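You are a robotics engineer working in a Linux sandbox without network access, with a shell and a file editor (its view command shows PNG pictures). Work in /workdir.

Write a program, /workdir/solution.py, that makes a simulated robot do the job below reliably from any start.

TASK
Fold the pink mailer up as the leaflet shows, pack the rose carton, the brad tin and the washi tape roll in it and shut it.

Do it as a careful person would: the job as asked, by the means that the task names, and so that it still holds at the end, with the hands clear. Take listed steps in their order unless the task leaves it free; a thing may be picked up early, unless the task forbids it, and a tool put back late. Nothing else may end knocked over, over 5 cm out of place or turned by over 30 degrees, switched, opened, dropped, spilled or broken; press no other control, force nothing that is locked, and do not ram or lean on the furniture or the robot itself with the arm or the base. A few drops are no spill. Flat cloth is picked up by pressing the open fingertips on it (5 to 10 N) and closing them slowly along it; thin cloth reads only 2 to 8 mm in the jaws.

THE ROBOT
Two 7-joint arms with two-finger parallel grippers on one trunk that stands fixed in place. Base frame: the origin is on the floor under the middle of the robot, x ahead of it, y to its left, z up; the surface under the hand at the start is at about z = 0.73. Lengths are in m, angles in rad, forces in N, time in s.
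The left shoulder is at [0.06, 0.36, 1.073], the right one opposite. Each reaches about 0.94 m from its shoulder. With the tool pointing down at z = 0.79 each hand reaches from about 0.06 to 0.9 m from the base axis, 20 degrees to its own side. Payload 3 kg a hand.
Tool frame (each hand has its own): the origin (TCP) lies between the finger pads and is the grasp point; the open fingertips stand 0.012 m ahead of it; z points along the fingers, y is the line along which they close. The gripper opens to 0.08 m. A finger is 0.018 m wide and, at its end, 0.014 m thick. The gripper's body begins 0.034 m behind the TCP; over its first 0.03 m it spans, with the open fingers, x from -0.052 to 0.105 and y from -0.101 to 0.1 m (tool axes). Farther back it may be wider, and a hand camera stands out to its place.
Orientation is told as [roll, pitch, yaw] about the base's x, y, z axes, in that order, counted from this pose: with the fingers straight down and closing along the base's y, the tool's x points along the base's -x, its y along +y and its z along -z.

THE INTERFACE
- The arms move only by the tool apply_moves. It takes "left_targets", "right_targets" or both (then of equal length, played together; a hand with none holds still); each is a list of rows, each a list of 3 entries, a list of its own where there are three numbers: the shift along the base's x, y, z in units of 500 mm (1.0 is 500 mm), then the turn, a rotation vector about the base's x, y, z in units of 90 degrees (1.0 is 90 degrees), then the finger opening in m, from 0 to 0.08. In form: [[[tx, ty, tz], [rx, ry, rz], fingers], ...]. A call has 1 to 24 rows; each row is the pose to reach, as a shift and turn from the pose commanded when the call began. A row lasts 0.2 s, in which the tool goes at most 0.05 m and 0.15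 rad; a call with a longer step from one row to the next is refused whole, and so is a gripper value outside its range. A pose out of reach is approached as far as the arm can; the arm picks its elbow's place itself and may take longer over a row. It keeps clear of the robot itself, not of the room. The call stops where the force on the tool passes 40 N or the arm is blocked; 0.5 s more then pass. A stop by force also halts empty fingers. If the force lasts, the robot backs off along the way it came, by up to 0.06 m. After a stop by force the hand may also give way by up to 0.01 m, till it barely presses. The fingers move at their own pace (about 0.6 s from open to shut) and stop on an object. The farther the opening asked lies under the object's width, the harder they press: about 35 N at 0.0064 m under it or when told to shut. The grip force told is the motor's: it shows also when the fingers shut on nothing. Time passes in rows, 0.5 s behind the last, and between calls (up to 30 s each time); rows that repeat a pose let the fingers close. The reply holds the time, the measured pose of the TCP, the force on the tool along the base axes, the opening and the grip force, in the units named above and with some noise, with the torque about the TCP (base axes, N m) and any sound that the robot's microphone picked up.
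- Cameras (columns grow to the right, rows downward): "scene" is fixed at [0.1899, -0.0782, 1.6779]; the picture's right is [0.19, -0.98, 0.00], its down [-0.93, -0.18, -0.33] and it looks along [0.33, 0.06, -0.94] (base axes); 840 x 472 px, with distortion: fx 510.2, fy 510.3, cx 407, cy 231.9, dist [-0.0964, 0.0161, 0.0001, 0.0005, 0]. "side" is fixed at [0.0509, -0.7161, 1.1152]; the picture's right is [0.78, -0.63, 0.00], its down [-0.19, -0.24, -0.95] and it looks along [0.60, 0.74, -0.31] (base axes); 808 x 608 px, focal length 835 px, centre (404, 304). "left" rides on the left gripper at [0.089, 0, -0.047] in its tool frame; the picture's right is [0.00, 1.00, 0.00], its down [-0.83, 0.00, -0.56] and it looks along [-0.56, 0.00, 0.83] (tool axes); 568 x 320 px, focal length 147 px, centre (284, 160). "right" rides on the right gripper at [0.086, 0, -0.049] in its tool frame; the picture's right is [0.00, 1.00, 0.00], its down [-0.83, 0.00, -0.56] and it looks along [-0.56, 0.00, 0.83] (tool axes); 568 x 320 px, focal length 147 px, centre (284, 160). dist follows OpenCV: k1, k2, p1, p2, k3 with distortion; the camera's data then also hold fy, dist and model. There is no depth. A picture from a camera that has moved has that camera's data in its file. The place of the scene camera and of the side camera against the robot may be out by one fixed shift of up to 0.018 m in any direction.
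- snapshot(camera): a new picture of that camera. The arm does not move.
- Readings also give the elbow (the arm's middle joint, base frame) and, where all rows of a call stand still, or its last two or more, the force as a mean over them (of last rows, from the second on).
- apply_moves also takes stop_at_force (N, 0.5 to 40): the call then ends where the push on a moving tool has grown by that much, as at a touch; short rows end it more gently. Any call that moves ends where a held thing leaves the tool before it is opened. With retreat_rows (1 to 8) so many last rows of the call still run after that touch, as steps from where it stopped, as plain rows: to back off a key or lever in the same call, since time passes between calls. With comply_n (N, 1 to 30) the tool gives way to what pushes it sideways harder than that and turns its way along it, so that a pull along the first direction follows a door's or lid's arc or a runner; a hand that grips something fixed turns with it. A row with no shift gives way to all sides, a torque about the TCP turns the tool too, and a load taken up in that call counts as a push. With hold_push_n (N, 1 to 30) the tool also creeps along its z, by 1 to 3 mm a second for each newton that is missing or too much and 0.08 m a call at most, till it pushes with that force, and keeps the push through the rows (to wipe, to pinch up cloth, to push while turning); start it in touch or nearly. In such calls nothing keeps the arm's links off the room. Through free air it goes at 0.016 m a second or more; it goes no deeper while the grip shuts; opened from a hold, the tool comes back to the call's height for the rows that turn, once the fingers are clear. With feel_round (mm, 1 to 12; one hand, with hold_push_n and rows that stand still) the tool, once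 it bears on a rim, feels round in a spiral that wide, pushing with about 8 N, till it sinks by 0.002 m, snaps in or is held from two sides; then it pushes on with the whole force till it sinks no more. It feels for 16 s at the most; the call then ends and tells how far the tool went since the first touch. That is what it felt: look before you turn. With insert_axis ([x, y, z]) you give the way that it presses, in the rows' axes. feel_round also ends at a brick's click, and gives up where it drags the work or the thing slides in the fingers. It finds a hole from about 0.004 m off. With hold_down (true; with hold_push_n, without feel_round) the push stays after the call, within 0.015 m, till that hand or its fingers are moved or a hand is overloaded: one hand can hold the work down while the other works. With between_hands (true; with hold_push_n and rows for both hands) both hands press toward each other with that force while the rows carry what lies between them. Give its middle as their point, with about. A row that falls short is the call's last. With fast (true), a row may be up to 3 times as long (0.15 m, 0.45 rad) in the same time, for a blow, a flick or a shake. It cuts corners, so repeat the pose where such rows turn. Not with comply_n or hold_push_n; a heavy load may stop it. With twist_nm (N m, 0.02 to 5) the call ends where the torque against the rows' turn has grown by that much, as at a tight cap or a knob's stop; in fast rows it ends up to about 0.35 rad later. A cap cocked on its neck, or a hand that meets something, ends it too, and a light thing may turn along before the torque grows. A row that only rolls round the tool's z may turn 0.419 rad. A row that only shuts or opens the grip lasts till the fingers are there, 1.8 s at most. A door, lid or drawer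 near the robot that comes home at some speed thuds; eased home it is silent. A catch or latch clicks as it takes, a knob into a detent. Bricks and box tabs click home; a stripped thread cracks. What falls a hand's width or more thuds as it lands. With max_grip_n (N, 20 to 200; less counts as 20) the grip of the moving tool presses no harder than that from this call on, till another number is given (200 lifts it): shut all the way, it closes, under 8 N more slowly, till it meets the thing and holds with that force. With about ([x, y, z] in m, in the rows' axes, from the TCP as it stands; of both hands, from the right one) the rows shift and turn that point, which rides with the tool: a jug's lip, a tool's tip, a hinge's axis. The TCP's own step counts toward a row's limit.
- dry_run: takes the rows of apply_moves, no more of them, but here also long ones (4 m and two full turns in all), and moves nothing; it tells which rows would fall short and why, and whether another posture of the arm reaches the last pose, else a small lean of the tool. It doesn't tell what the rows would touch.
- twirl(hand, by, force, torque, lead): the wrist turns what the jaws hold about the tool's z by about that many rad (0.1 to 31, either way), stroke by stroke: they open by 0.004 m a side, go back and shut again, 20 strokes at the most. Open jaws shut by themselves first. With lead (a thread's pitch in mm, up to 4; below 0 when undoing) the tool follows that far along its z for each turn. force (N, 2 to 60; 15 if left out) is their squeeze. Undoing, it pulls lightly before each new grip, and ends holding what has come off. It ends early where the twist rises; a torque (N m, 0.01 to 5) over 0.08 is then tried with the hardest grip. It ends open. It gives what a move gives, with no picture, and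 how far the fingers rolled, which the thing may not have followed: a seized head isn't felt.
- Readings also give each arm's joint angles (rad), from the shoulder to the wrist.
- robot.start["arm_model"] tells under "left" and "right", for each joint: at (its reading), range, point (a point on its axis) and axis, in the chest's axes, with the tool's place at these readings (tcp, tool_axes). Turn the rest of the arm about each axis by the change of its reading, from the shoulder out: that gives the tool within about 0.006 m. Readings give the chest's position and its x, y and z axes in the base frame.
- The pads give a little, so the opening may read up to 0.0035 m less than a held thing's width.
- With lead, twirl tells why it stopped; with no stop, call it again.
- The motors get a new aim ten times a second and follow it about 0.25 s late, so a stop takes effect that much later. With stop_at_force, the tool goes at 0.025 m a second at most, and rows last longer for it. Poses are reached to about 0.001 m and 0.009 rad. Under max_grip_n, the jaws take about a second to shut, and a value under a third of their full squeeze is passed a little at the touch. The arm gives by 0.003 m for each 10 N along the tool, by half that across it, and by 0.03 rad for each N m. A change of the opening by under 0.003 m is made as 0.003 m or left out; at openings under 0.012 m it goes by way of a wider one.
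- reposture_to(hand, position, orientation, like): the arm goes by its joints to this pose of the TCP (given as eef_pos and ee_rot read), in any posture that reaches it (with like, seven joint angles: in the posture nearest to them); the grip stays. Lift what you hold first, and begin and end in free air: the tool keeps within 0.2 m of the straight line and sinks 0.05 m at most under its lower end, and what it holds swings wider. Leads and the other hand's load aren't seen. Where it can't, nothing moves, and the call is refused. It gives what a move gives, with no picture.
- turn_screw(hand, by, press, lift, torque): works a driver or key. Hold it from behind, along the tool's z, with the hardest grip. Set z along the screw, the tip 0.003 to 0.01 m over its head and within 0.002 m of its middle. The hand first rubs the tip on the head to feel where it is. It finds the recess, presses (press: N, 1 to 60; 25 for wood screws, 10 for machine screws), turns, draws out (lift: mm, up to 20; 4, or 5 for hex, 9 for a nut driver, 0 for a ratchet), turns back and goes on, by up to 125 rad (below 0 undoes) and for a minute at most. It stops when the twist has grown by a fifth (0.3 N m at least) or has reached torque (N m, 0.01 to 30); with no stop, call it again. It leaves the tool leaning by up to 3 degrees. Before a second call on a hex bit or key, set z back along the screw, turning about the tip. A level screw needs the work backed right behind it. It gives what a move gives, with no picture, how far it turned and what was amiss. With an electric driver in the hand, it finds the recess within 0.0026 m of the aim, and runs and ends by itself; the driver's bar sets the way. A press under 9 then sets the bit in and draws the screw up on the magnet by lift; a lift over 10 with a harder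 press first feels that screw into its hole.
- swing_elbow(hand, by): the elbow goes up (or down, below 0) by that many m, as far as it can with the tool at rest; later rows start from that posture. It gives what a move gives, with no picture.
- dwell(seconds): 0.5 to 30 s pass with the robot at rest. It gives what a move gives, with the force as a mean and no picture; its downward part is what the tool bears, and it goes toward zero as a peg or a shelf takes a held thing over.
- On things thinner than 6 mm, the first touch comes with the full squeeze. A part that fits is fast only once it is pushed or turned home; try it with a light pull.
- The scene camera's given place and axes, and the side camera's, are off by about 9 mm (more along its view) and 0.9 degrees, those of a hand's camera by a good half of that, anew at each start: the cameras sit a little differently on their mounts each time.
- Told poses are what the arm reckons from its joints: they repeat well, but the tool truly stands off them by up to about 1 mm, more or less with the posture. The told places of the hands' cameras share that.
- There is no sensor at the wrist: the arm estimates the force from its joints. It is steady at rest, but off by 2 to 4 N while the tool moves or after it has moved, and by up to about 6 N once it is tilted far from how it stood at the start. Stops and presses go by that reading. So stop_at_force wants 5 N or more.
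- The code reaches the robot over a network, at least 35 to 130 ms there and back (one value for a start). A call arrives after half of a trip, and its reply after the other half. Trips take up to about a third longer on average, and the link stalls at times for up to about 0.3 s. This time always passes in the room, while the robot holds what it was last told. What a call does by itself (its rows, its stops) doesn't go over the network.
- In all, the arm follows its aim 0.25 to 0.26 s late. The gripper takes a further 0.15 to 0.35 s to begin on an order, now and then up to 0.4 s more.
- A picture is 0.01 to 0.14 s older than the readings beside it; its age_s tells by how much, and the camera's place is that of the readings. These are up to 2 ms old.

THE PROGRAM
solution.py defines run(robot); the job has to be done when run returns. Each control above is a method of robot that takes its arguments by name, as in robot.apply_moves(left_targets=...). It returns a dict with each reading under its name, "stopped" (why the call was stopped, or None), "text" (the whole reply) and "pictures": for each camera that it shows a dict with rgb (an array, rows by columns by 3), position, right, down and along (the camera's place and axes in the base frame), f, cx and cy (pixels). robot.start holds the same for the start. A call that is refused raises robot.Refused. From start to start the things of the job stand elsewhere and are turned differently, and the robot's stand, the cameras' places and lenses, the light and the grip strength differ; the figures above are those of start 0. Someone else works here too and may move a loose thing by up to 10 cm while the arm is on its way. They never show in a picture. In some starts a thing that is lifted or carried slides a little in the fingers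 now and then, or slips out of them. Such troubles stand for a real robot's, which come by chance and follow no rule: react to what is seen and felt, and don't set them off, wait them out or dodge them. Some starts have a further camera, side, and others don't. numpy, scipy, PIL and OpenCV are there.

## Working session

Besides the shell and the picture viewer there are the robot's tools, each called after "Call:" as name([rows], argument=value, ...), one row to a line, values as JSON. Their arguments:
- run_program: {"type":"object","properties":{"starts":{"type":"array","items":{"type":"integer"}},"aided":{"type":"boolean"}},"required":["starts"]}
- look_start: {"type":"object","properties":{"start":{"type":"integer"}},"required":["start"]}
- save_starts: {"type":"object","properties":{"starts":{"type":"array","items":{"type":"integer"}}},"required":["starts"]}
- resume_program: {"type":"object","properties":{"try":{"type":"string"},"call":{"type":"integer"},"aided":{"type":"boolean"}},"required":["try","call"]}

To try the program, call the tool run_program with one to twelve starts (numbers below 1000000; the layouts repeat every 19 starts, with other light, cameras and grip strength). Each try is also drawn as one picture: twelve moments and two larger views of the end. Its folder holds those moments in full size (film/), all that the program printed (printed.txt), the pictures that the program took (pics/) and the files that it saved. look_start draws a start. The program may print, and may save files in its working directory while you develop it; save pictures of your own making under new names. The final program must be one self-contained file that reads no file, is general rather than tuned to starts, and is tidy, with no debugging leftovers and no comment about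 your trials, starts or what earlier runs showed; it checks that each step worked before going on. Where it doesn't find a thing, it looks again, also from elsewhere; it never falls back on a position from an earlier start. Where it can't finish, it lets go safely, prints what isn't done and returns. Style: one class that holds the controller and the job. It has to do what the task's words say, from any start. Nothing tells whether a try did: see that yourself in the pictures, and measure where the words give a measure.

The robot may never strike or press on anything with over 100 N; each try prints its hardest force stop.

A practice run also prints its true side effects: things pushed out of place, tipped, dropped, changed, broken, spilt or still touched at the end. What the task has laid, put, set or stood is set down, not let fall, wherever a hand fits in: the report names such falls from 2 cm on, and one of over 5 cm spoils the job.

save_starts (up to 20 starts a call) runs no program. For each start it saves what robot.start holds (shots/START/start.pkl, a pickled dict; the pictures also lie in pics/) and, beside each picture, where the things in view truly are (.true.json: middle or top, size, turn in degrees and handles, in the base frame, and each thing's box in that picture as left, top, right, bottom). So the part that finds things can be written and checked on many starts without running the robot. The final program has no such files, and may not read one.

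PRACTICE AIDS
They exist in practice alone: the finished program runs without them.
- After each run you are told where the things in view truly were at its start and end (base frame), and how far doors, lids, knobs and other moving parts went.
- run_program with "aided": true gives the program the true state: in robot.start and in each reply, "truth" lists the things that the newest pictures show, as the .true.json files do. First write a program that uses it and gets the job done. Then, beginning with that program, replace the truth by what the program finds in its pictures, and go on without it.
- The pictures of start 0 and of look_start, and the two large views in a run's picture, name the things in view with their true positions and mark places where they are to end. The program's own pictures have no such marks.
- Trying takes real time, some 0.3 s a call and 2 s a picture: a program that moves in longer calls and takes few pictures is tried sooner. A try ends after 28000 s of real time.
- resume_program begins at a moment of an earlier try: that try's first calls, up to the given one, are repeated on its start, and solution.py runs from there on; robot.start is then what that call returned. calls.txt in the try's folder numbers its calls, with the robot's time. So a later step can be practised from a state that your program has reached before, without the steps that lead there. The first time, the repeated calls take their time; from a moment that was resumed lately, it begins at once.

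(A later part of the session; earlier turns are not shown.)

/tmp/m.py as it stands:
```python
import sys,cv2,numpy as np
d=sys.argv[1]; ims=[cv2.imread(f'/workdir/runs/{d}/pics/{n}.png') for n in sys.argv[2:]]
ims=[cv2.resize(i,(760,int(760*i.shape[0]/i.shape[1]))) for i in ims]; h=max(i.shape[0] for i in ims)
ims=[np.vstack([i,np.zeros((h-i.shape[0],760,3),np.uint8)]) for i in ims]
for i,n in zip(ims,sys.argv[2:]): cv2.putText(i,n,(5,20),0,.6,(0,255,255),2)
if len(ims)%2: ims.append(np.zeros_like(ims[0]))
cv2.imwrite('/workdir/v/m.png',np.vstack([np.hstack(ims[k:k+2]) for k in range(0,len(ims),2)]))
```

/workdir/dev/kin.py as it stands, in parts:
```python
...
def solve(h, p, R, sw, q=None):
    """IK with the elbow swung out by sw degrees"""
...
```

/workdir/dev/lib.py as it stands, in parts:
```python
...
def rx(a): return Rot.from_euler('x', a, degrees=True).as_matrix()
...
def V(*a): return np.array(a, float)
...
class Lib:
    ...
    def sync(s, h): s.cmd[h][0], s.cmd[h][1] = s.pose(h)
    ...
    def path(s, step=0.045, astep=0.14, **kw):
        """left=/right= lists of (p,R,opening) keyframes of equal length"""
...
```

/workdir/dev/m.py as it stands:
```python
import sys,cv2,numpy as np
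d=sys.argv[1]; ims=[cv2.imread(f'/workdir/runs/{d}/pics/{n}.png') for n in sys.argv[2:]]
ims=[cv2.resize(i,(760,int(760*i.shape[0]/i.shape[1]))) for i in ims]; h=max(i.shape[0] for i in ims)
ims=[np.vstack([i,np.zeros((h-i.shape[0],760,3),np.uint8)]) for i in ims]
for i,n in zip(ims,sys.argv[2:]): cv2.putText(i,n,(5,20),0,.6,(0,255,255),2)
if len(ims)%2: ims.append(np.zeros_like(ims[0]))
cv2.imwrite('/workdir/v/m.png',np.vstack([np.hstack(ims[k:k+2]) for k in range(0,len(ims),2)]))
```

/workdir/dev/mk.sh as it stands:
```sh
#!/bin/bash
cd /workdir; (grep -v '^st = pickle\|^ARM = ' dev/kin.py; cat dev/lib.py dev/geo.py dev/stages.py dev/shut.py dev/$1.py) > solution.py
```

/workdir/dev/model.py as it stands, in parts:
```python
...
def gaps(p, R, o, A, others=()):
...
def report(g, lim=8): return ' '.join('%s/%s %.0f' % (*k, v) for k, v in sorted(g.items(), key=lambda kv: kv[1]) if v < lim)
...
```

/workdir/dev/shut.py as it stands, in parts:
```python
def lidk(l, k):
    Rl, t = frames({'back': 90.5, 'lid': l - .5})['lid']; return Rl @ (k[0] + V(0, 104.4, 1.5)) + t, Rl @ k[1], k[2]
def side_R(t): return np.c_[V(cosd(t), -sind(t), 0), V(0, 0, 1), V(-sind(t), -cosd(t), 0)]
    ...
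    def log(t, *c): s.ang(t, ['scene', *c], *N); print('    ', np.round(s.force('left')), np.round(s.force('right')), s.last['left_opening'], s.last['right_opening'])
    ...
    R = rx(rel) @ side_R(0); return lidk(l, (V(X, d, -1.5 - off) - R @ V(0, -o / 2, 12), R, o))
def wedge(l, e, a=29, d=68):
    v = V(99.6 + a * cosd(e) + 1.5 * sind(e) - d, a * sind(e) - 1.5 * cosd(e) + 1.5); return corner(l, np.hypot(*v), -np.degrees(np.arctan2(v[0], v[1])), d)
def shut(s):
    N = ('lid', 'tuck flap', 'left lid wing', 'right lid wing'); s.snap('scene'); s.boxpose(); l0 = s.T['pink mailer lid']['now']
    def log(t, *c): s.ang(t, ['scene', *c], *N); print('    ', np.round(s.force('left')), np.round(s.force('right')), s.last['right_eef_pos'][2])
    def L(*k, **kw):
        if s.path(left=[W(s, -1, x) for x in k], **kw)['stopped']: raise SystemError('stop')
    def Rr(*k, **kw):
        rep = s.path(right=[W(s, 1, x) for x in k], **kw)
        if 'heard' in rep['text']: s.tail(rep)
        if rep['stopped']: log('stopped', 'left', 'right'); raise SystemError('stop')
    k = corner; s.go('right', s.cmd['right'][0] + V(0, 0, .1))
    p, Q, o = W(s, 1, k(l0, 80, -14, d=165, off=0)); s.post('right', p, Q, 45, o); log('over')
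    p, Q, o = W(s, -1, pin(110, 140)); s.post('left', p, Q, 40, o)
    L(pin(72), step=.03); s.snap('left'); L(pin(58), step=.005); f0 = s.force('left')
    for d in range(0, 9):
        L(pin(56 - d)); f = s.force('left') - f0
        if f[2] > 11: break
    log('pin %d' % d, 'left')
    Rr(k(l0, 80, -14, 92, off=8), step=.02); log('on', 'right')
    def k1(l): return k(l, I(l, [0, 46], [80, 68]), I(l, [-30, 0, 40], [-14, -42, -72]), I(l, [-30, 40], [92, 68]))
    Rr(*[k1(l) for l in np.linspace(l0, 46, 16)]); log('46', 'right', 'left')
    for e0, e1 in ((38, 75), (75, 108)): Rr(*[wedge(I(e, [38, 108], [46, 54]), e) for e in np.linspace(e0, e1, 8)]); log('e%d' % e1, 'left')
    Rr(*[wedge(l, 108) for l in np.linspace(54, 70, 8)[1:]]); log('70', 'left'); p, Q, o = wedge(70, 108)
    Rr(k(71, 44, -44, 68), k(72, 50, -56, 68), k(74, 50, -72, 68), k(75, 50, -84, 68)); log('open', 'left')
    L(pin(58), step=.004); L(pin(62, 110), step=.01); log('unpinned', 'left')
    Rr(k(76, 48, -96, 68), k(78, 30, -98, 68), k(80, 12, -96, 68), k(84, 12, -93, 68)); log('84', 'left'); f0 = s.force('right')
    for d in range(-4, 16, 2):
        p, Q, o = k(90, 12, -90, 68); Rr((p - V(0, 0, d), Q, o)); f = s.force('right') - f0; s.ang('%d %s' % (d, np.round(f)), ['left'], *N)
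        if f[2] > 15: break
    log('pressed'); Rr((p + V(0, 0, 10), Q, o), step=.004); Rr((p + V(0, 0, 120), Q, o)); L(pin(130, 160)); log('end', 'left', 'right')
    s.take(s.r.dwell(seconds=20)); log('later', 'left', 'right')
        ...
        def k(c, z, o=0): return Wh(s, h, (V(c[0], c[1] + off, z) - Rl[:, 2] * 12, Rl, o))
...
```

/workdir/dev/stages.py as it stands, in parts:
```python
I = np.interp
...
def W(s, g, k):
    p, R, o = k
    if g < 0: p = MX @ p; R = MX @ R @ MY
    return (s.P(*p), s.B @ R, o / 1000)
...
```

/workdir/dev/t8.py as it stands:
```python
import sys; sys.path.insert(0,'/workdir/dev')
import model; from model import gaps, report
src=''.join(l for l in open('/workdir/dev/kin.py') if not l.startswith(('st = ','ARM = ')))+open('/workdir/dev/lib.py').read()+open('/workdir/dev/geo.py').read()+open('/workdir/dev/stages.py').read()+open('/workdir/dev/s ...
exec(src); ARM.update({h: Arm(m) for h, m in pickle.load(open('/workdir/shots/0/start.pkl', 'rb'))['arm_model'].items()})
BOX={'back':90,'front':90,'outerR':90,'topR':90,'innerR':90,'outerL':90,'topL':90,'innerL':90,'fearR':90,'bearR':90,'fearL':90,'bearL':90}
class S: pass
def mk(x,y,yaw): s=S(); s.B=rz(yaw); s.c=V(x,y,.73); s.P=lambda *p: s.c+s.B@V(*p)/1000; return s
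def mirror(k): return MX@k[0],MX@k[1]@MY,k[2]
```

Call:
resume_program(try="045_start13", call=411, aided=true)

```text
start 13: the program crashed; ended at 594 s after 77 calls; force stops 0; side effects: swap box flap is still touched; swap box left dust is still touched; swap box left roll is still touched; picture: runs/047_start13/film.png
truly, at the start (base frame, m): pink mailer middle [0.475, -0.059, 0.731], turned -173.0 degrees; rose carton middle [0.489, 0.405, 0.746], turned -5.0 degrees; pink mailer inside top [0.476, -0.063, 0.733], turned -173.0 degrees; brad tin middle [0.471, 0.317, 0.746], turned -11.0 degrees; washi tape roll middle [0.454, 0.229, 0.746], turned -11.0 degrees; small project board middle [0.471, 0.317, 0.733], turned -11.0 degrees; pink mailer right outer wall middle [0.366, -0.072, 0.731], turned to -0.0 degrees (shut 90.0, open 0.0); pink mailer right front ear middle [0.365, 0.005, 0.731], turned to -0.0 degrees (shut 90.0, open 0.0); pink mailer right wall top middle [0.336, -0.076, 0.731], turned to -0.0 degrees (shut 90.0, open 0.0); pink mailer front wall middle [0.466, 0.018, 0.731], turned to 0.0 degrees (shut 90.0, open 0.0); pink mailer right back ear middle [0.383, -0.147, 0.731], turned to 0.0 degrees (shut 90.0, open 0.0); pink mailer right inner wall middle [0.307, -0.079, 0.731], turned to -0.0 degrees (shut 90.0, open 0.0); pink mailer back wall middle [0.484, -0.137, 0.731], turned to -0.0 degrees (shut 90.0, open 0.0); pink mailer left outer wall middle [0.584, -0.046, 0.731], turned to -0.0 degrees (shut 90.0, open 0.0); pink mailer left front ear middle [0.568, 0.029, 0.731], turned to -0.0 degrees (shut 90.0, open 0.0); pink mailer right lid wing middle [0.403, -0.224, 0.731], turned to 0.0 degrees (shut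 90.0, open 0.0)
truly, at the end (base frame, m): pink mailer middle [0.494, -0.06, 0.731], turned -93.0 degrees; rose carton middle [0.512, -0.023, 0.743], turned -1.0 degrees; pink mailer inside top [0.498, -0.06, 0.733], turned -93.0 degrees; brad tin middle [0.514, -0.085, 0.743], turned -16.0 degrees; washi tape roll middle [0.475, -0.064, 0.743], turned -9.0 degrees; pink mailer left wall top middle [0.498, 0.02, 0.784], turned to 95.0 degrees (shut 90.0, open 0.0); pink mailer left lid wing middle [0.497, 0.011, 0.8], turned to 93.1 degrees (shut 90.0, open 0.0); pink mailer tuck flap middle [0.446, -0.058, 0.835], turned to 63.8 degrees (shut 90.0, open 0.0); pink mailer left outer wall middle [0.498, 0.023, 0.758], turned to 89.5 degrees (shut 90.0, open 0.0); pink mailer left inner wall middle [0.498, 0.016, 0.758], turned to 84.2 degrees (shut 90.0, open 0.0); pink mailer lid middle [0.506, -0.061, 0.815], turned to 52.5 degrees (shut 90.0, open 0.0); pink mailer front wall middle [0.442, -0.058, 0.758], turned to 89.5 degrees (shut 90.0, open 0.0); pink mailer right lid wing middle [0.491, -0.128, 0.8], turned to 103.3 degrees (shut 90.0, open 0.0); pink mailer back wall middle [0.545, -0.062, 0.758], turned to 90.2 degrees (shut 90.0, open 0.0); pink mailer right wall top middle [0.49, -0.14, 0.785], turned to 89.5 degrees (shut 90.0, open 0.0); pink mailer right inner wall middle [0.491, -0.136, 0.759], turned to 89.7 degrees (shut 90.0, open 0.0)
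truly, parts that move: pink mailer right outer wall turns from 90 (shut) to 0 (open) degrees: -0 at the start, -0 to 89.5 on the way, 89.5 at the end; pink mailer right front ear turns from 90 (shut) to 0 (open) degrees: -0 at the start, -0 to -0 on the way, -0 at the end; pink mailer right wall top turns from 90 (shut) to 0 (open) degrees: -0 at the start, -0 to 89.6 on the way, 89.5 at the end; pink mailer front wall turns from 90 (shut) to 0 (open) degrees: 0 at the start, 0 to 89.5 on the way, 89.5 at the end; pink mailer right back ear turns from 90 (shut) to 0 (open) degrees: 0 at the start, 0 to 89.4 on the way, 89.4 at the end; pink mailer right inner wall turns from 90 (shut) to 0 (open) degrees: -0 at the start, -0 to 89.7 on the way, 89.7 at the end; pink mailer back wall turns from 90 (shut) to 0 (open) degrees: -0 at the start, -0 to 90.5 on the way, 90.2 at the end; pink mailer left outer wall turns from 90 (shut) to 0 (open) degrees: -0 at the start, -0 to 89.5 on the way, 89.5 at the end
 'right lid wing': 172.0} [0.493, -0.058, 0.732] -92.0 0
     [ 2.  4. -1.] [ 0. -2.  0.] 0.0458 0.0058
wing flat t=564 {'lid': -35.4, 'tuck flap': 38.2, 'left lid wing': 172.0, 'right lid wing': 172.0} [0.492, -0.06, 0.732] -91.0 0
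     [ 2.  4. -2.] [-1. -2. -1.] 0.0065 0.006
rest t=566 {'lid': -32.1, 'tuck flap': 38.1, 'left lid wing': 92.1, 'right lid wing': 103.6} [0.492, -0.06, 0.731] -92.0 0
     [ 2.  0. -2.] [ 1. -1. -1.] 0.0557 0.0559
post right [ 0.04  1.16  0.87  0.81 -0.27  2.04 -0.81] [ 0.03  1.15  0.87  0.82 -0.26  2.04 -0.81] err 0.0002  t=572
over t=573 {'lid': -32.1, 'tuck flap': 38.1, 'left lid wing': 92.1, 'right lid wing': 103.6} [0.492, -0.06, 0.731] -92.0 0
     [-2.  0. -3.] [ 2. -0. -0.] 0.9604
post left [-0.81  0.83  1.01  2.41  1.29  0.72  0.34] [-0.82  0.83  1.02  2.41  1.28  0.71  0.35] err 0.0006  t=576
pin 4 t=584 {'lid': -32.1, 'tuck flap': 38.1, 'left lid wing': 91.9, 'right lid wing': 103.5} [0.492, -0.06, 0.731] -92.0 0
     [-0.  2. 14.] [ 1. -1. -1.] 0.9606
on t=586 {'lid': -32.1, 'tuck flap': 38.1, 'left lid wing': 91.9, 'right lid wing': 103.5} [0.492, -0.06, 0.731] -92.0 0
     [ 0.  3. 14.] [ 1. -2. -1.] 0.8951
46 t=590 {'lid': 45.0, 'tuck flap': 30.5, 'left lid wing': 93.0, 'right lid wing': 103.4} [0.492, -0.059, 0.731] -92.0 0
     [ 2.  1. 11.] [-6. -5. 17.] 0.8635
   STOP stopped in row 8 (right hand): the held thing left the tool; the commanded pose is now the measured one
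stopped t=594 {'lid': 52.5, 'tuck flap': 63.8, 'left lid wing': 93.1, 'right lid wing': 103.3} [0.494, -0.06, 0.731] -93.0 0
     [ 1.  1. -0.] [-2.  1.  2.] 0.8437
Traceback (most recent call last):
  File "solution.py", line 541, in run
    s = resumed(robot); flaps(s); shut(s)
                                  ~~~~^^^
  File "solution.py", line 515, in shut
    for e0, e1 in ((38, 75), (75, 108)): Rr(*[wedge(I(e, [38, 108], [46, 54]), e) for e in np.linspace(e0, e1, 8)]); log('e%d' % e1, 'left')
                                         ~~^^^^^^^^^^^^^^^^^^^^^^^^^^^^^^^^^^^^^^^^^^^^^^^^^^^^^^^^^^^^^^^^^^^^^^^^
  File "solution.py", line 503, in Rr
    if rep['stopped']: log('stopped', 'left', 'right'); raise SystemError('stop')
                                                        ^^^^^^^^^^^^^^^^^^^^^^^^^
SystemError: stop
```

```bash
cd /workdir; ls runs/047_start13/pics | grep png | tail -12 | tr '\n' ' '; python3 dev/m.py 047_start13 $(ls runs/047_start13/pics | grep png | grep -v scene | tail -6 | sed 's/.png//'); tail -14 runs/047_start13/calls.txt | tr '\n' ';'
```

```text
520_scene.png 524_left.png 531_scene.png 532_left.png 534_scene.png 535_right.png 537_scene.png 538_right.png 539_left.png 541_scene.png 542_left.png 543_right.png 475 584.3 s apply_moves;476 584.4 s snapshot;477 584.5 s snapshot;478 585.9 s apply_moves;479 586.0 s snapshot;480 586.1 s snapshot;481 590.0 s apply_moves;482 590.1 s snapshot;483 590.3 s snapshot;484 590.4 s snapshot;485 593.7 s apply_moves;486 593.8 s snapshot;487 593.9 s snapshot;488 594.0 s snapshot;
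```

View /workdir/v/m.png

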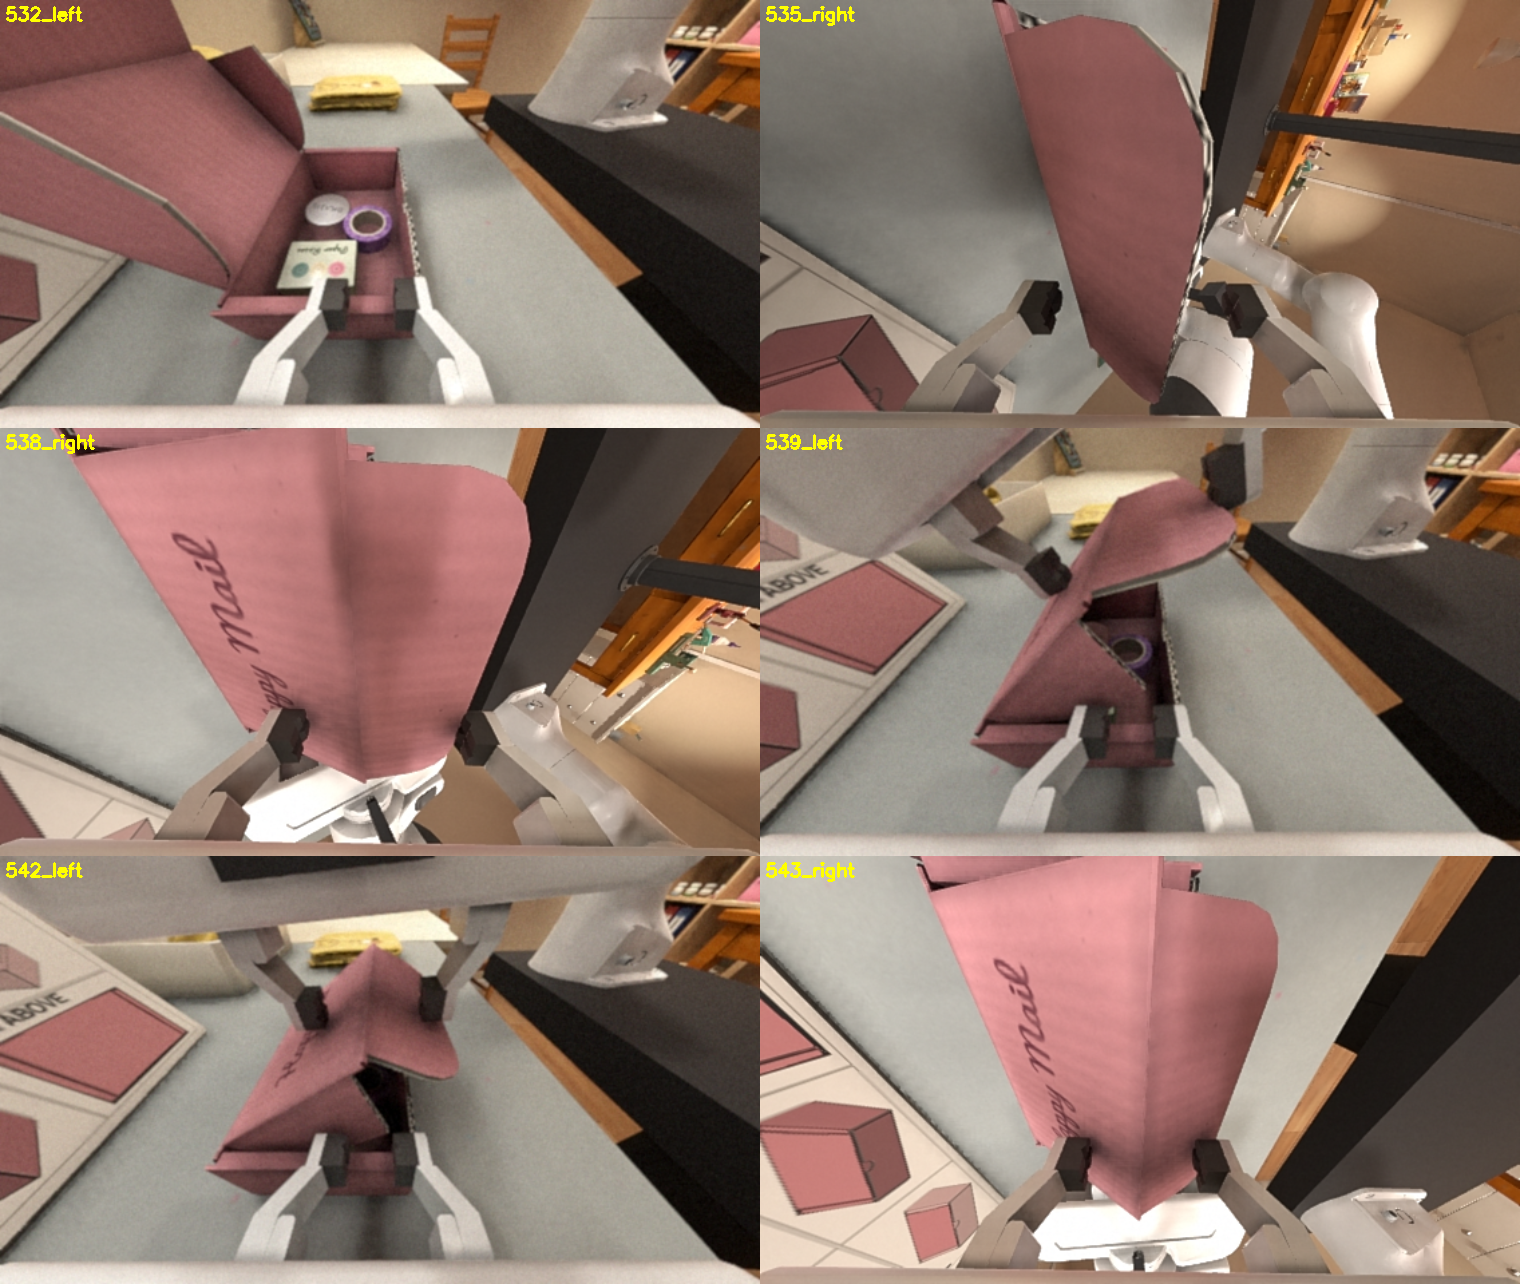

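```bash
cd /workdir
python3 - <<'E'
s=open('dev/shut.py').read()
s=s.replace("k(l0, 80, -14, d=165, off=0)","shove(l0, 100, 50)")
a=s.index("    Rr(k(l0, 80, -14, 92, off=8)"); b=s.index("    for e0, e1 in ((38, 75)")
s=s[:a]+'''    Rr(shove(l0, 86, 8), step=.02); log('on', 'right')
    Rr(*[shove(l) for l in np.linspace(l0, 46, 16)]); log('46', 'right', 'left')
    Rr(k(46, 0, -92, 70), k(46, 30, -94, 69), k(46, 58, -92, 68), k(46, 60, -82, 68), wedge(46, 36)); log('over', 'right', 'left')
'''+s[b:]
s=s.replace("def wedge(",'''def shove(l, d=84, off=0, X=-25):
    R = rx(I(l, [-30, 0, 46], [-24, -46, -86])) @ side_R(0); return lidk(l, (V(X, d, -1.5 - off) - R @ V(0, 14, 12), R, 0))
def wedge(''')
s=s.replace("        if rep['stopped']: log('stopped', 'left', 'right'); raise SystemError('stop')","""        if rep['stopped']:
            log('stopped', 'left', 'right')
            if 'held thing' not in rep['stopped']: raise SystemError('stop')
            s.sync('left'); s.path(left=[lc], step=.002); s.path(right=[W(s, 1, k[-1])], step=.004)""").replace("        rep = s.path(right=[W(s, 1, x) for x in k], **kw)","        lc = list(s.cmd['left']); rep = s.path(right=[W(s, 1, x) for x in k], **kw)")
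open('dev/shut.py','w').write(s)
E
cat > /tmp/a.py <<'E'
exec(open('/workdir/dev/t8.py').read())
s=mk(.49,-.06,-90); k=corner
for l,e,K in [(-32,38,shove(-32,100,50)),(-32,38,shove(-32,86,8))]+[(l,38,shove(l)) for l in (-32,-15,0,20,46)]+[(46,38,x) for x in (k(46, 0, -92, 70), k(46, 30, -94, 69), k(46, 58, -92, 68), k(46, 60, -82, 68), wedge(46, 36))]:
    A=dict(BOX,lid=l,tuck=e,wingL=95,wingR=102); qr,_=solve('right',*W(s,1,K)[:2],45)
    print(l,e,round(K[2]),'| R',report(gaps(*K,A),15),np.round(qr,1))
E
python3 /tmp/a.py; dev/mk.sh e26; grep -n " 56[5-9]\.[0-9] s" runs/047_start13/calls.txt | cut -d: -f2 | tr '\n' ';'
```

```text
-32 38 0 | R  [ 0.   1.7  2.6  0.3 -2.   2.3 -0.8]
-32 38 0 | R f+/lid 8 f+/tuck 11 body/tuck 14 [ 0.3  1.7  2.7  0.2 -2.2  2.4 -0.9]
-32 38 0 | R f+/lid -0 f+/tuck 3 body/tuck 9 f-/lid 12 [ 0.2  1.7  2.   0.4 -1.4  2.4 -0.8]
-15 38 0 | R f+/lid -0 f+/tuck 5 f-/lid 11 [-0.   1.2  0.9  1.  -0.3  1.9 -0.8]
0 38 0 | R f+/lid -0 f+/tuck 8 f-/lid 9 [-0.1  1.1  0.9  1.3 -0.3  1.7 -0.8]
20 38 0 | R f+/lid -0 f-/lid 6 f+/tuck 13 [-0.2  1.1  1.   1.5 -0.3  1.6 -0.8]
46 38 0 | R f+/lid -0 f-/lid 1 f+/tuck 14 [-0.3  1.   1.   1.7 -0.4  1.4 -0.7]
46 38 0 | R f-/lid -1 f+/lid -0 f+/tuck 14 [-0.2  1.   1.   1.6 -0.3  1.5 -0.8]
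46 38 30 | R f-/lid -1 f+/lid 2 f+/tuck 2 [-0.2  1.   1.   1.6 -0.3  1.6 -0.7]
46 38 58 | R f-/lid -1 [-0.3  1.   1.   1.7 -0.3  1.5 -0.7]
46 38 60 | R f-/lid -0 f+/tuck 10 [-0.4  0.9  1.1  1.8 -0.4  1.3 -0.7]
46 38 59 | R f-/lid -0 f+/tuck 1 [-0.4  0.9  1.1  2.  -0.5  1.2 -0.6]
456 566.2 s apply_moves;457 566.4 s snapshot;458 566.5 s snapshot;459 566.6 s snapshot;460 567.6 s apply_moves;461 567.7 s snapshot;462 569.0 s apply_moves;
```

```bash
cd /workdir; python3 - <<'E'
s=open('dev/shut.py').read()
s=s.replace("def shove(l, d=84, off=0, X=-25):\n    R = rx(I(l, [-30, 0, 46], [-24, -46, -86]))","def shove(l, d=0, off=0, X=-25):\n    d += I(l, [-32, 0], [94, 84]); R = rx(I(l, [-32, 0, 46], [-8, -38, -86]))")
s=s.replace("shove(l0, 100, 50)","shove(l0, 70, 8)").replace("shove(l0, 86, 8)","shove(l0, 0, 10)")
open('dev/shut.py','w').write(s)
E
cat > /tmp/a.py <<'E'
exec(open('/workdir/dev/t8.py').read())
s=mk(.49,-.06,-90); k=corner
for l,e,K in [(-32,38,shove(-32,70,8)),(-32,38,shove(-32,0,10))]+[(l,38,shove(l)) for l in (-32,-24,-15,-8,0,20,46)]:
    A=dict(BOX,lid=l,tuck=e,wingL=95,wingR=102); qr,_=solve('right',*W(s,1,K)[:2],45)
    print(l,e,round(K[2]),'| R',report(gaps(*K,A),15),np.round(qr,1))
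E
python3 /tmp/a.py; dev/mk.sh e26
```

```text
-32 38 0 | R  [ 0.4  1.7  3.4  0.4 -3.1  2.4 -1. ]
-32 38 0 | R body/tuck 8 f+/lid 10 f+/tuck 10 [-0.   1.2  0.9  1.  -0.4  1.8 -0.9]
-32 38 0 | R f+/lid -0 f+/tuck 0 body/tuck 7 f-/lid 14 f-/tuck 14 [-0.   1.2  0.9  1.1 -0.4  1.7 -0.9]
-24 38 0 | R f+/lid -0 f+/tuck 2 body/tuck 9 f-/lid 13 [-0.1  1.1  0.9  1.2 -0.4  1.7 -0.8]
-15 38 0 | R f+/lid 0 f+/tuck 4 f-/lid 12 body/tuck 13 [-0.1  1.1  0.9  1.3 -0.4  1.6 -0.8]
-8 38 0 | R f+/lid -0 f+/tuck 6 f-/lid 12 [-0.2  1.1  0.9  1.4 -0.4  1.6 -0.8]
0 38 0 | R f+/lid -0 f+/tuck 6 f-/lid 11 [-0.2  1.   1.   1.4 -0.4  1.6 -0.8]
20 38 0 | R f+/lid -0 f-/lid 7 f+/tuck 12 [-0.2  1.   1.   1.6 -0.4  1.5 -0.7]
46 38 0 | R f+/lid -0 f-/lid 1 f+/tuck 14 [-0.3  1.   1.   1.7 -0.4  1.4 -0.7]
```

Call:
resume_program(try="047_start13", call=460, aided=true)

```text
start 13: the program crashed; ended at 571 s after 6 calls; force stops 0; side effects: none; picture: runs/048_start13/film.png
truly, at the start (base frame, m): pink mailer middle [0.475, -0.059, 0.731], turned -173.0 degrees; rose carton middle [0.489, 0.405, 0.746], turned -5.0 degrees; pink mailer inside top [0.476, -0.063, 0.733], turned -173.0 degrees; brad tin middle [0.471, 0.317, 0.746], turned -11.0 degrees; washi tape roll middle [0.454, 0.229, 0.746], turned -11.0 degrees; small project board middle [0.471, 0.317, 0.733], turned -11.0 degrees; pink mailer right outer wall middle [0.366, -0.072, 0.731], turned to -0.0 degrees (shut 90.0, open 0.0); pink mailer right front ear middle [0.365, 0.005, 0.731], turned to -0.0 degrees (shut 90.0, open 0.0); pink mailer right wall top middle [0.336, -0.076, 0.731], turned to -0.0 degrees (shut 90.0, open 0.0); pink mailer front wall middle [0.466, 0.018, 0.731], turned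 to 0.0 degrees (shut 90.0, open 0.0); pink mailer right back ear middle [0.383, -0.147, 0.731], turned to 0.0 degrees (shut 90.0, open 0.0); pink mailer right inner wall middle [0.307, -0.079, 0.731], turned to -0.0 degrees (shut 90.0, open 0.0); pink mailer back wall middle [0.484, -0.137, 0.731], turned to -0.0 degrees (shut 90.0, open 0.0); pink mailer left outer wall middle [0.584, -0.046, 0.731], turned to -0.0 degrees (shut 90.0, open 0.0); pink mailer left front ear middle [0.568, 0.029, 0.731], turned to -0.0 degrees (shut 90.0, open 0.0); pink mailer right lid wing middle [0.403, -0.224, 0.731], turned to 0.0 degrees (shut 90.0, open 0.0)
truly, at the end (base frame, m): pink mailer middle [0.492, -0.06, 0.731], turned -92.0 degrees; rose carton middle [0.509, -0.023, 0.743], turned 0.0 degrees; pink mailer inside top [0.496, -0.06, 0.733], turned -92.0 degrees; brad tin middle [0.512, -0.084, 0.743], turned -16.0 degrees; washi tape roll middle [0.473, -0.064, 0.743], turned -8.0 degrees; pink mailer left lid wing middle [0.557, 0.01, 0.838], turned to 92.1 degrees (shut 90.0, open 0.0); pink mailer left wall top middle [0.495, 0.021, 0.784], turned to 93.4 degrees (shut 90.0, open 0.0); pink mailer left outer wall middle [0.495, 0.024, 0.758], turned to 89.5 degrees (shut 90.0, open 0.0); pink mailer left inner wall middle [0.495, 0.017, 0.758], turned to 85.9 degrees (shut 90.0, open 0.0); pink mailer tuck flap middle [0.594, -0.063, 0.892], turned to 38.1 degrees (shut 90.0, open 0.0); pink mailer lid middle [0.57, -0.062, 0.827], turned to -32.1 degrees (shut 90.0, open 0.0); pink mailer right lid wing middle [0.552, -0.129, 0.837], turned to 103.6 degrees (shut 90.0, open 0.0); pink mailer back wall middle [0.543, -0.061, 0.758], turned to 90.0 degrees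 (shut 90.0, open 0.0); pink mailer right wall top middle [0.489, -0.14, 0.785], turned to 89.6 degrees (shut 90.0, open 0.0); pink mailer front wall middle [0.44, -0.058, 0.758], turned to 89.4 degrees (shut 90.0, open 0.0); mailer leaflet middle [0.783, 0.032, 0.863], turned -87.0 degrees
truly, parts that move: pink mailer right outer wall turns from 90 (shut) to 0 (open) degrees: -0 at the start, -0 to 89.5 on the way, 89.5 at the end; pink mailer right front ear turns from 90 (shut) to 0 (open) degrees: -0 at the start, -0 to 89.4 on the way, 89.4 at the end; pink mailer right wall top turns from 90 (shut) to 0 (open) degrees: -0 at the start, -0 to 89.6 on the way, 89.6 at the end; pink mailer front wall turns from 90 (shut) to 0 (open) degrees: 0 at the start, 0 to 89.4 on the way, 89.4 at the end; pink mailer right back ear turns from 90 (shut) to 0 (open) degrees: 0 at the start, 0 to 0 on the way, 0 at the end; pink mailer right inner wall turns from 90 (shut) to 0 (open) degrees: -0 at the start, -0 to 89.6 on the way, 89.6 at the end; pink mailer back wall turns from 90 (shut) to 0 (open) degrees: -0 at the start, -0 to 90.5 on the way, 90 at the end; pink mailer left outer wall turns from 90 (shut) to 0 (open) degrees: -0 at the start, -0 to 89.5 on the way, 89.5 at the end
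Traceback (most recent call last):
  File "solution.py", line 546, in run
    s = resumed(robot); shut(s)
                        ~~~~^^^
  File "solution.py", line 510, in shut
    p, Q, o = W(s, 1, shove(l0, 70, 8)); s.post('right', p, Q, 45, o); log('over')
                                         ~~~~~~^^^^^^^^^^^^^^^^^^^^^^
  File "solution.py", line 173, in post
    rep = s.take(s.r.reposture_to(hand=h, position=p.tolist(), orientation=Rot.from_matrix(R @ R0).as_euler('xyz').tolist(), like=q.tolist())); s.sync(h)
                 ~~~~~~~~~~~~~~~~^^^^^^^^^^^^^^^^^^^^^^^^^^^^^^^^^^^^^^^^^^^^^^^^^^^^^^^^^^^^^^^^^^^^^^^^^^^^^^^^^^^^^^^^^^^^^^^^^^^^^^^^^^^^
Refused: it found no way there; nothing moved
```

```bash
cd /workdir; sed -i 's/shove(l0, 70, 8)/shove(l0, 8, 10, 170)/; s/Rr(shove(l0, 0, 10), step=.02)/Rr(shove(l0, 8, 10), shove(l0, 0, 8), step=.03)/' dev/shut.py; dev/mk.sh e26
```

```text
(no output)
```

Call:
resume_program(try="047_start13", call=460, aided=true)

```text
start 13: the program ran to its end; ended at 641 s after 76 calls; force stops 0; side effects: none; picture: runs/049_start13/film.png
truly, at the start (base frame, m): pink mailer middle [0.475, -0.059, 0.731], turned -173.0 degrees; rose carton middle [0.489, 0.405, 0.746], turned -5.0 degrees; pink mailer inside top [0.476, -0.063, 0.733], turned -173.0 degrees; brad tin middle [0.471, 0.317, 0.746], turned -11.0 degrees; washi tape roll middle [0.454, 0.229, 0.746], turned -11.0 degrees; small project board middle [0.471, 0.317, 0.733], turned -11.0 degrees; pink mailer right outer wall middle [0.366, -0.072, 0.731], turned to -0.0 degrees (shut 90.0, open 0.0); pink mailer right front ear middle [0.365, 0.005, 0.731], turned to -0.0 degrees (shut 90.0, open 0.0); pink mailer right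 wall top middle [0.336, -0.076, 0.731], turned to -0.0 degrees (shut 90.0, open 0.0); pink mailer front wall middle [0.466, 0.018, 0.731], turned to 0.0 degrees (shut 90.0, open 0.0); pink mailer right back ear middle [0.383, -0.147, 0.731], turned to 0.0 degrees (shut 90.0, open 0.0); pink mailer right inner wall middle [0.307, -0.079, 0.731], turned to -0.0 degrees (shut 90.0, open 0.0); pink mailer back wall middle [0.484, -0.137, 0.731], turned to -0.0 degrees (shut 90.0, open 0.0); pink mailer left outer wall middle [0.584, -0.046, 0.731], turned to -0.0 degrees (shut 90.0, open 0.0); pink mailer left front ear middle [0.568, 0.029, 0.731], turned to -0.0 degrees (shut 90.0, open 0.0); pink mailer right lid wing middle [0.403, -0.224, 0.731], turned to 0.0 degrees (shut 90.0, open 0.0)
truly, at the end (base frame, m): pink mailer middle [0.495, -0.059, 0.732], turned -91.0 degrees; rose carton middle [0.512, -0.022, 0.744], turned 1.0 degrees; pink mailer inside top [0.499, -0.059, 0.733], turned -91.0 degrees; washi tape roll middle [0.476, -0.064, 0.743], turned -7.0 degrees; pink mailer left wall top middle [0.495, 0.021, 0.784], turned to 94.9 degrees (shut 90.0, open 0.0); pink mailer lid middle [0.495, -0.059, 0.782], turned to 91.5 degrees (shut 90.0, open 0.0); pink mailer left outer wall middle [0.495, 0.025, 0.758], turned to 89.5 degrees (shut 90.0, open 0.0); pink mailer left lid wing middle [0.496, 0.012, 0.763], turned to 91.9 degrees (shut 90.0, open 0.0); pink mailer left inner wall middle [0.495, 0.018, 0.758], turned to 84.3 degrees (shut 90.0, open 0.0); pink mailer front wall middle [0.443, -0.058, 0.758], turned to 89.3 degrees (shut 90.0, open 0.0); pink mailer tuck flap middle [0.446, -0.058, 0.757], turned to 88.0 degrees (shut 90.0, open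 0.0); pink mailer right wall top middle [0.494, -0.139, 0.785], turned to 89.6 degrees (shut 90.0, open 0.0); pink mailer back wall middle [0.546, -0.059, 0.758], turned to 91.1 degrees (shut 90.0, open 0.0); pink mailer right lid wing middle [0.495, -0.126, 0.764], turned to 103.3 degrees (shut 90.0, open 0.0); pink mailer right inner wall middle [0.494, -0.135, 0.759], turned to 89.7 degrees (shut 90.0, open 0.0); pink mailer right outer wall middle [0.494, -0.142, 0.758], turned to 89.5 degrees (shut 90.0, open 0.0)
truly, parts that move: pink mailer right outer wall turns from 90 (shut) to 0 (open) degrees: -0 at the start, -0 to 89.5 on the way, 89.5 at the end; pink mailer right front ear turns from 90 (shut) to 0 (open) degrees: -0 at the start, -0 to 89.4 on the way, 89.4 at the end; pink mailer right wall top turns from 90 (shut) to 0 (open) degrees: -0 at the start, -0 to 89.6 on the way, 89.6 at the end; pink mailer front wall turns from 90 (shut) to 0 (open) degrees: 0 at the start, 0 to 89.5 on the way, 89.3 at the end; pink mailer right back ear turns from 90 (shut) to 0 (open) degrees: 0 at the start, 0 to 0 on the way, 0 at the end; pink mailer right inner wall turns from 90 (shut) to 0 (open) degrees: -0 at the start, -0 to 89.7 on the way, 89.7 at the end; pink mailer back wall turns from 90 (shut) to 0 (open) degrees: -0 at the start, -0 to 91.4 on the way, 91.1 at the end; pink mailer left outer wall turns from 90 (shut) to 0 (open) degrees: -0 at the start, -0 to 89.5 on the way, 89.5 at the end
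 72.4, 'left lid wing': 92.3, 'right lid wing': 103.3} [0.49, -0.06, 0.731] -94.0 0
     [-1.  1. 11.] [-4. -3.  4.] 0.8441
e108 t=599 {'lid': 56.4, 'tuck flap': 103.9, 'left lid wing': 93.7, 'right lid wing': 103.3} [0.491, -0.06, 0.731] -93.0 0
     [-0.  0. 10.] [-4. -1.  5.] 0.8338
70 t=601 {'lid': 70.2, 'tuck flap': 106.1, 'left lid wing': 102.6, 'right lid wing': 103.3} [0.491, -0.06, 0.731] -93.0 0
     [-0.  0. 11.] [-3.  1.  6.] 0.8104
open t=604 {'lid': 73.6, 'tuck flap': 100.7, 'left lid wing': 101.9, 'right lid wing': 103.3} [0.49, -0.06, 0.731] -93.0 0
     [-2.  2. 12.] [1. 0. 2.] 0.8207
unpinned t=606 {'lid': 74.0, 'tuck flap': 100.5, 'left lid wing': 91.9, 'right lid wing': 103.3} [0.49, -0.06, 0.731] -93.0 0
     [ 2.  0. -1.] [-0. -1.  2.] 0.8202
84 t=608 {'lid': 84.6, 'tuck flap': 94.3, 'left lid wing': 91.9, 'right lid wing': 103.3} [0.495, -0.059, 0.732] -90.0 0
     [ 0.  1. -1.] [1. 1. 1.] 0.8065
-4 [-0. -2.  1.] t=609 {'lid': 87.2, 'tuck flap': 92.1, 'left lid wing': 91.9, 'right lid wing': 103.3} [0.494, -0.059, 0.732] -91.0 0
-2 [-2. -0.  0.] t=610 {'lid': 88.8, 'tuck flap': 90.6, 'left lid wing': 91.9, 'right lid wing': 103.3} [0.495, -0.059, 0.732] -90.0 0
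0 [-1.  1. -0.] t=611 {'lid': 90.0, 'tuck flap': 89.5, 'left lid wing': 91.9, 'right lid wing': 103.3} [0.495, -0.059, 0.732] -90.0 0
2 [-2. -1.  2.] t=612 {'lid': 91.4, 'tuck flap': 88.0, 'left lid wing': 91.9, 'right lid wing': 103.3} [0.495, -0.059, 0.732] -90.0 0
4 [-4. -1.  6.] t=613 {'lid': 91.5, 'tuck flap': 88.0, 'left lid wing': 91.9, 'right lid wing': 103.3} [0.495, -0.059, 0.731] -90.0 0
6 [-5. -2. 10.] t=614 {'lid': 91.5, 'tuck flap': 88.0, 'left lid wing': 91.9, 'right lid wing': 103.3} [0.495, -0.059, 0.731] -90.0 0
8 [-5. -4. 15.] t=615 {'lid': 91.5, 'tuck flap': 88.0, 'left lid wing': 91.9, 'right lid wing': 103.3} [0.495, -0.059, 0.731] -90.0 0
10 [-6. -6. 20.] t=616 {'lid': 91.5, 'tuck flap': 88.0, 'left lid wing': 91.9, 'right lid wing': 103.3} [0.495, -0.059, 0.731] -91.0 0
pressed t=616 {'lid': 91.5, 'tuck flap': 88.0, 'left lid wing': 91.9, 'right lid wing': 103.3} [0.495, -0.059, 0.731] -91.0 0
     [ 0.  2. -1.] [-5. -4. 21.] 0.7953
end t=620 {'lid': 91.5, 'tuck flap': 88.0, 'left lid wing': 91.9, 'right lid wing': 103.3} [0.495, -0.059, 0.732] -91.0 0
     [-1.  0. -2.] [-1.  0.  0.] 0.9182
later t=641 {'lid': 91.5, 'tuck flap': 88.0, 'left lid wing': 91.9, 'right lid wing': 103.3} [0.495, -0.059, 0.732] -91.0 0
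     [-1.  0. -2.] [-1. -1.  1.] 0.9183
```

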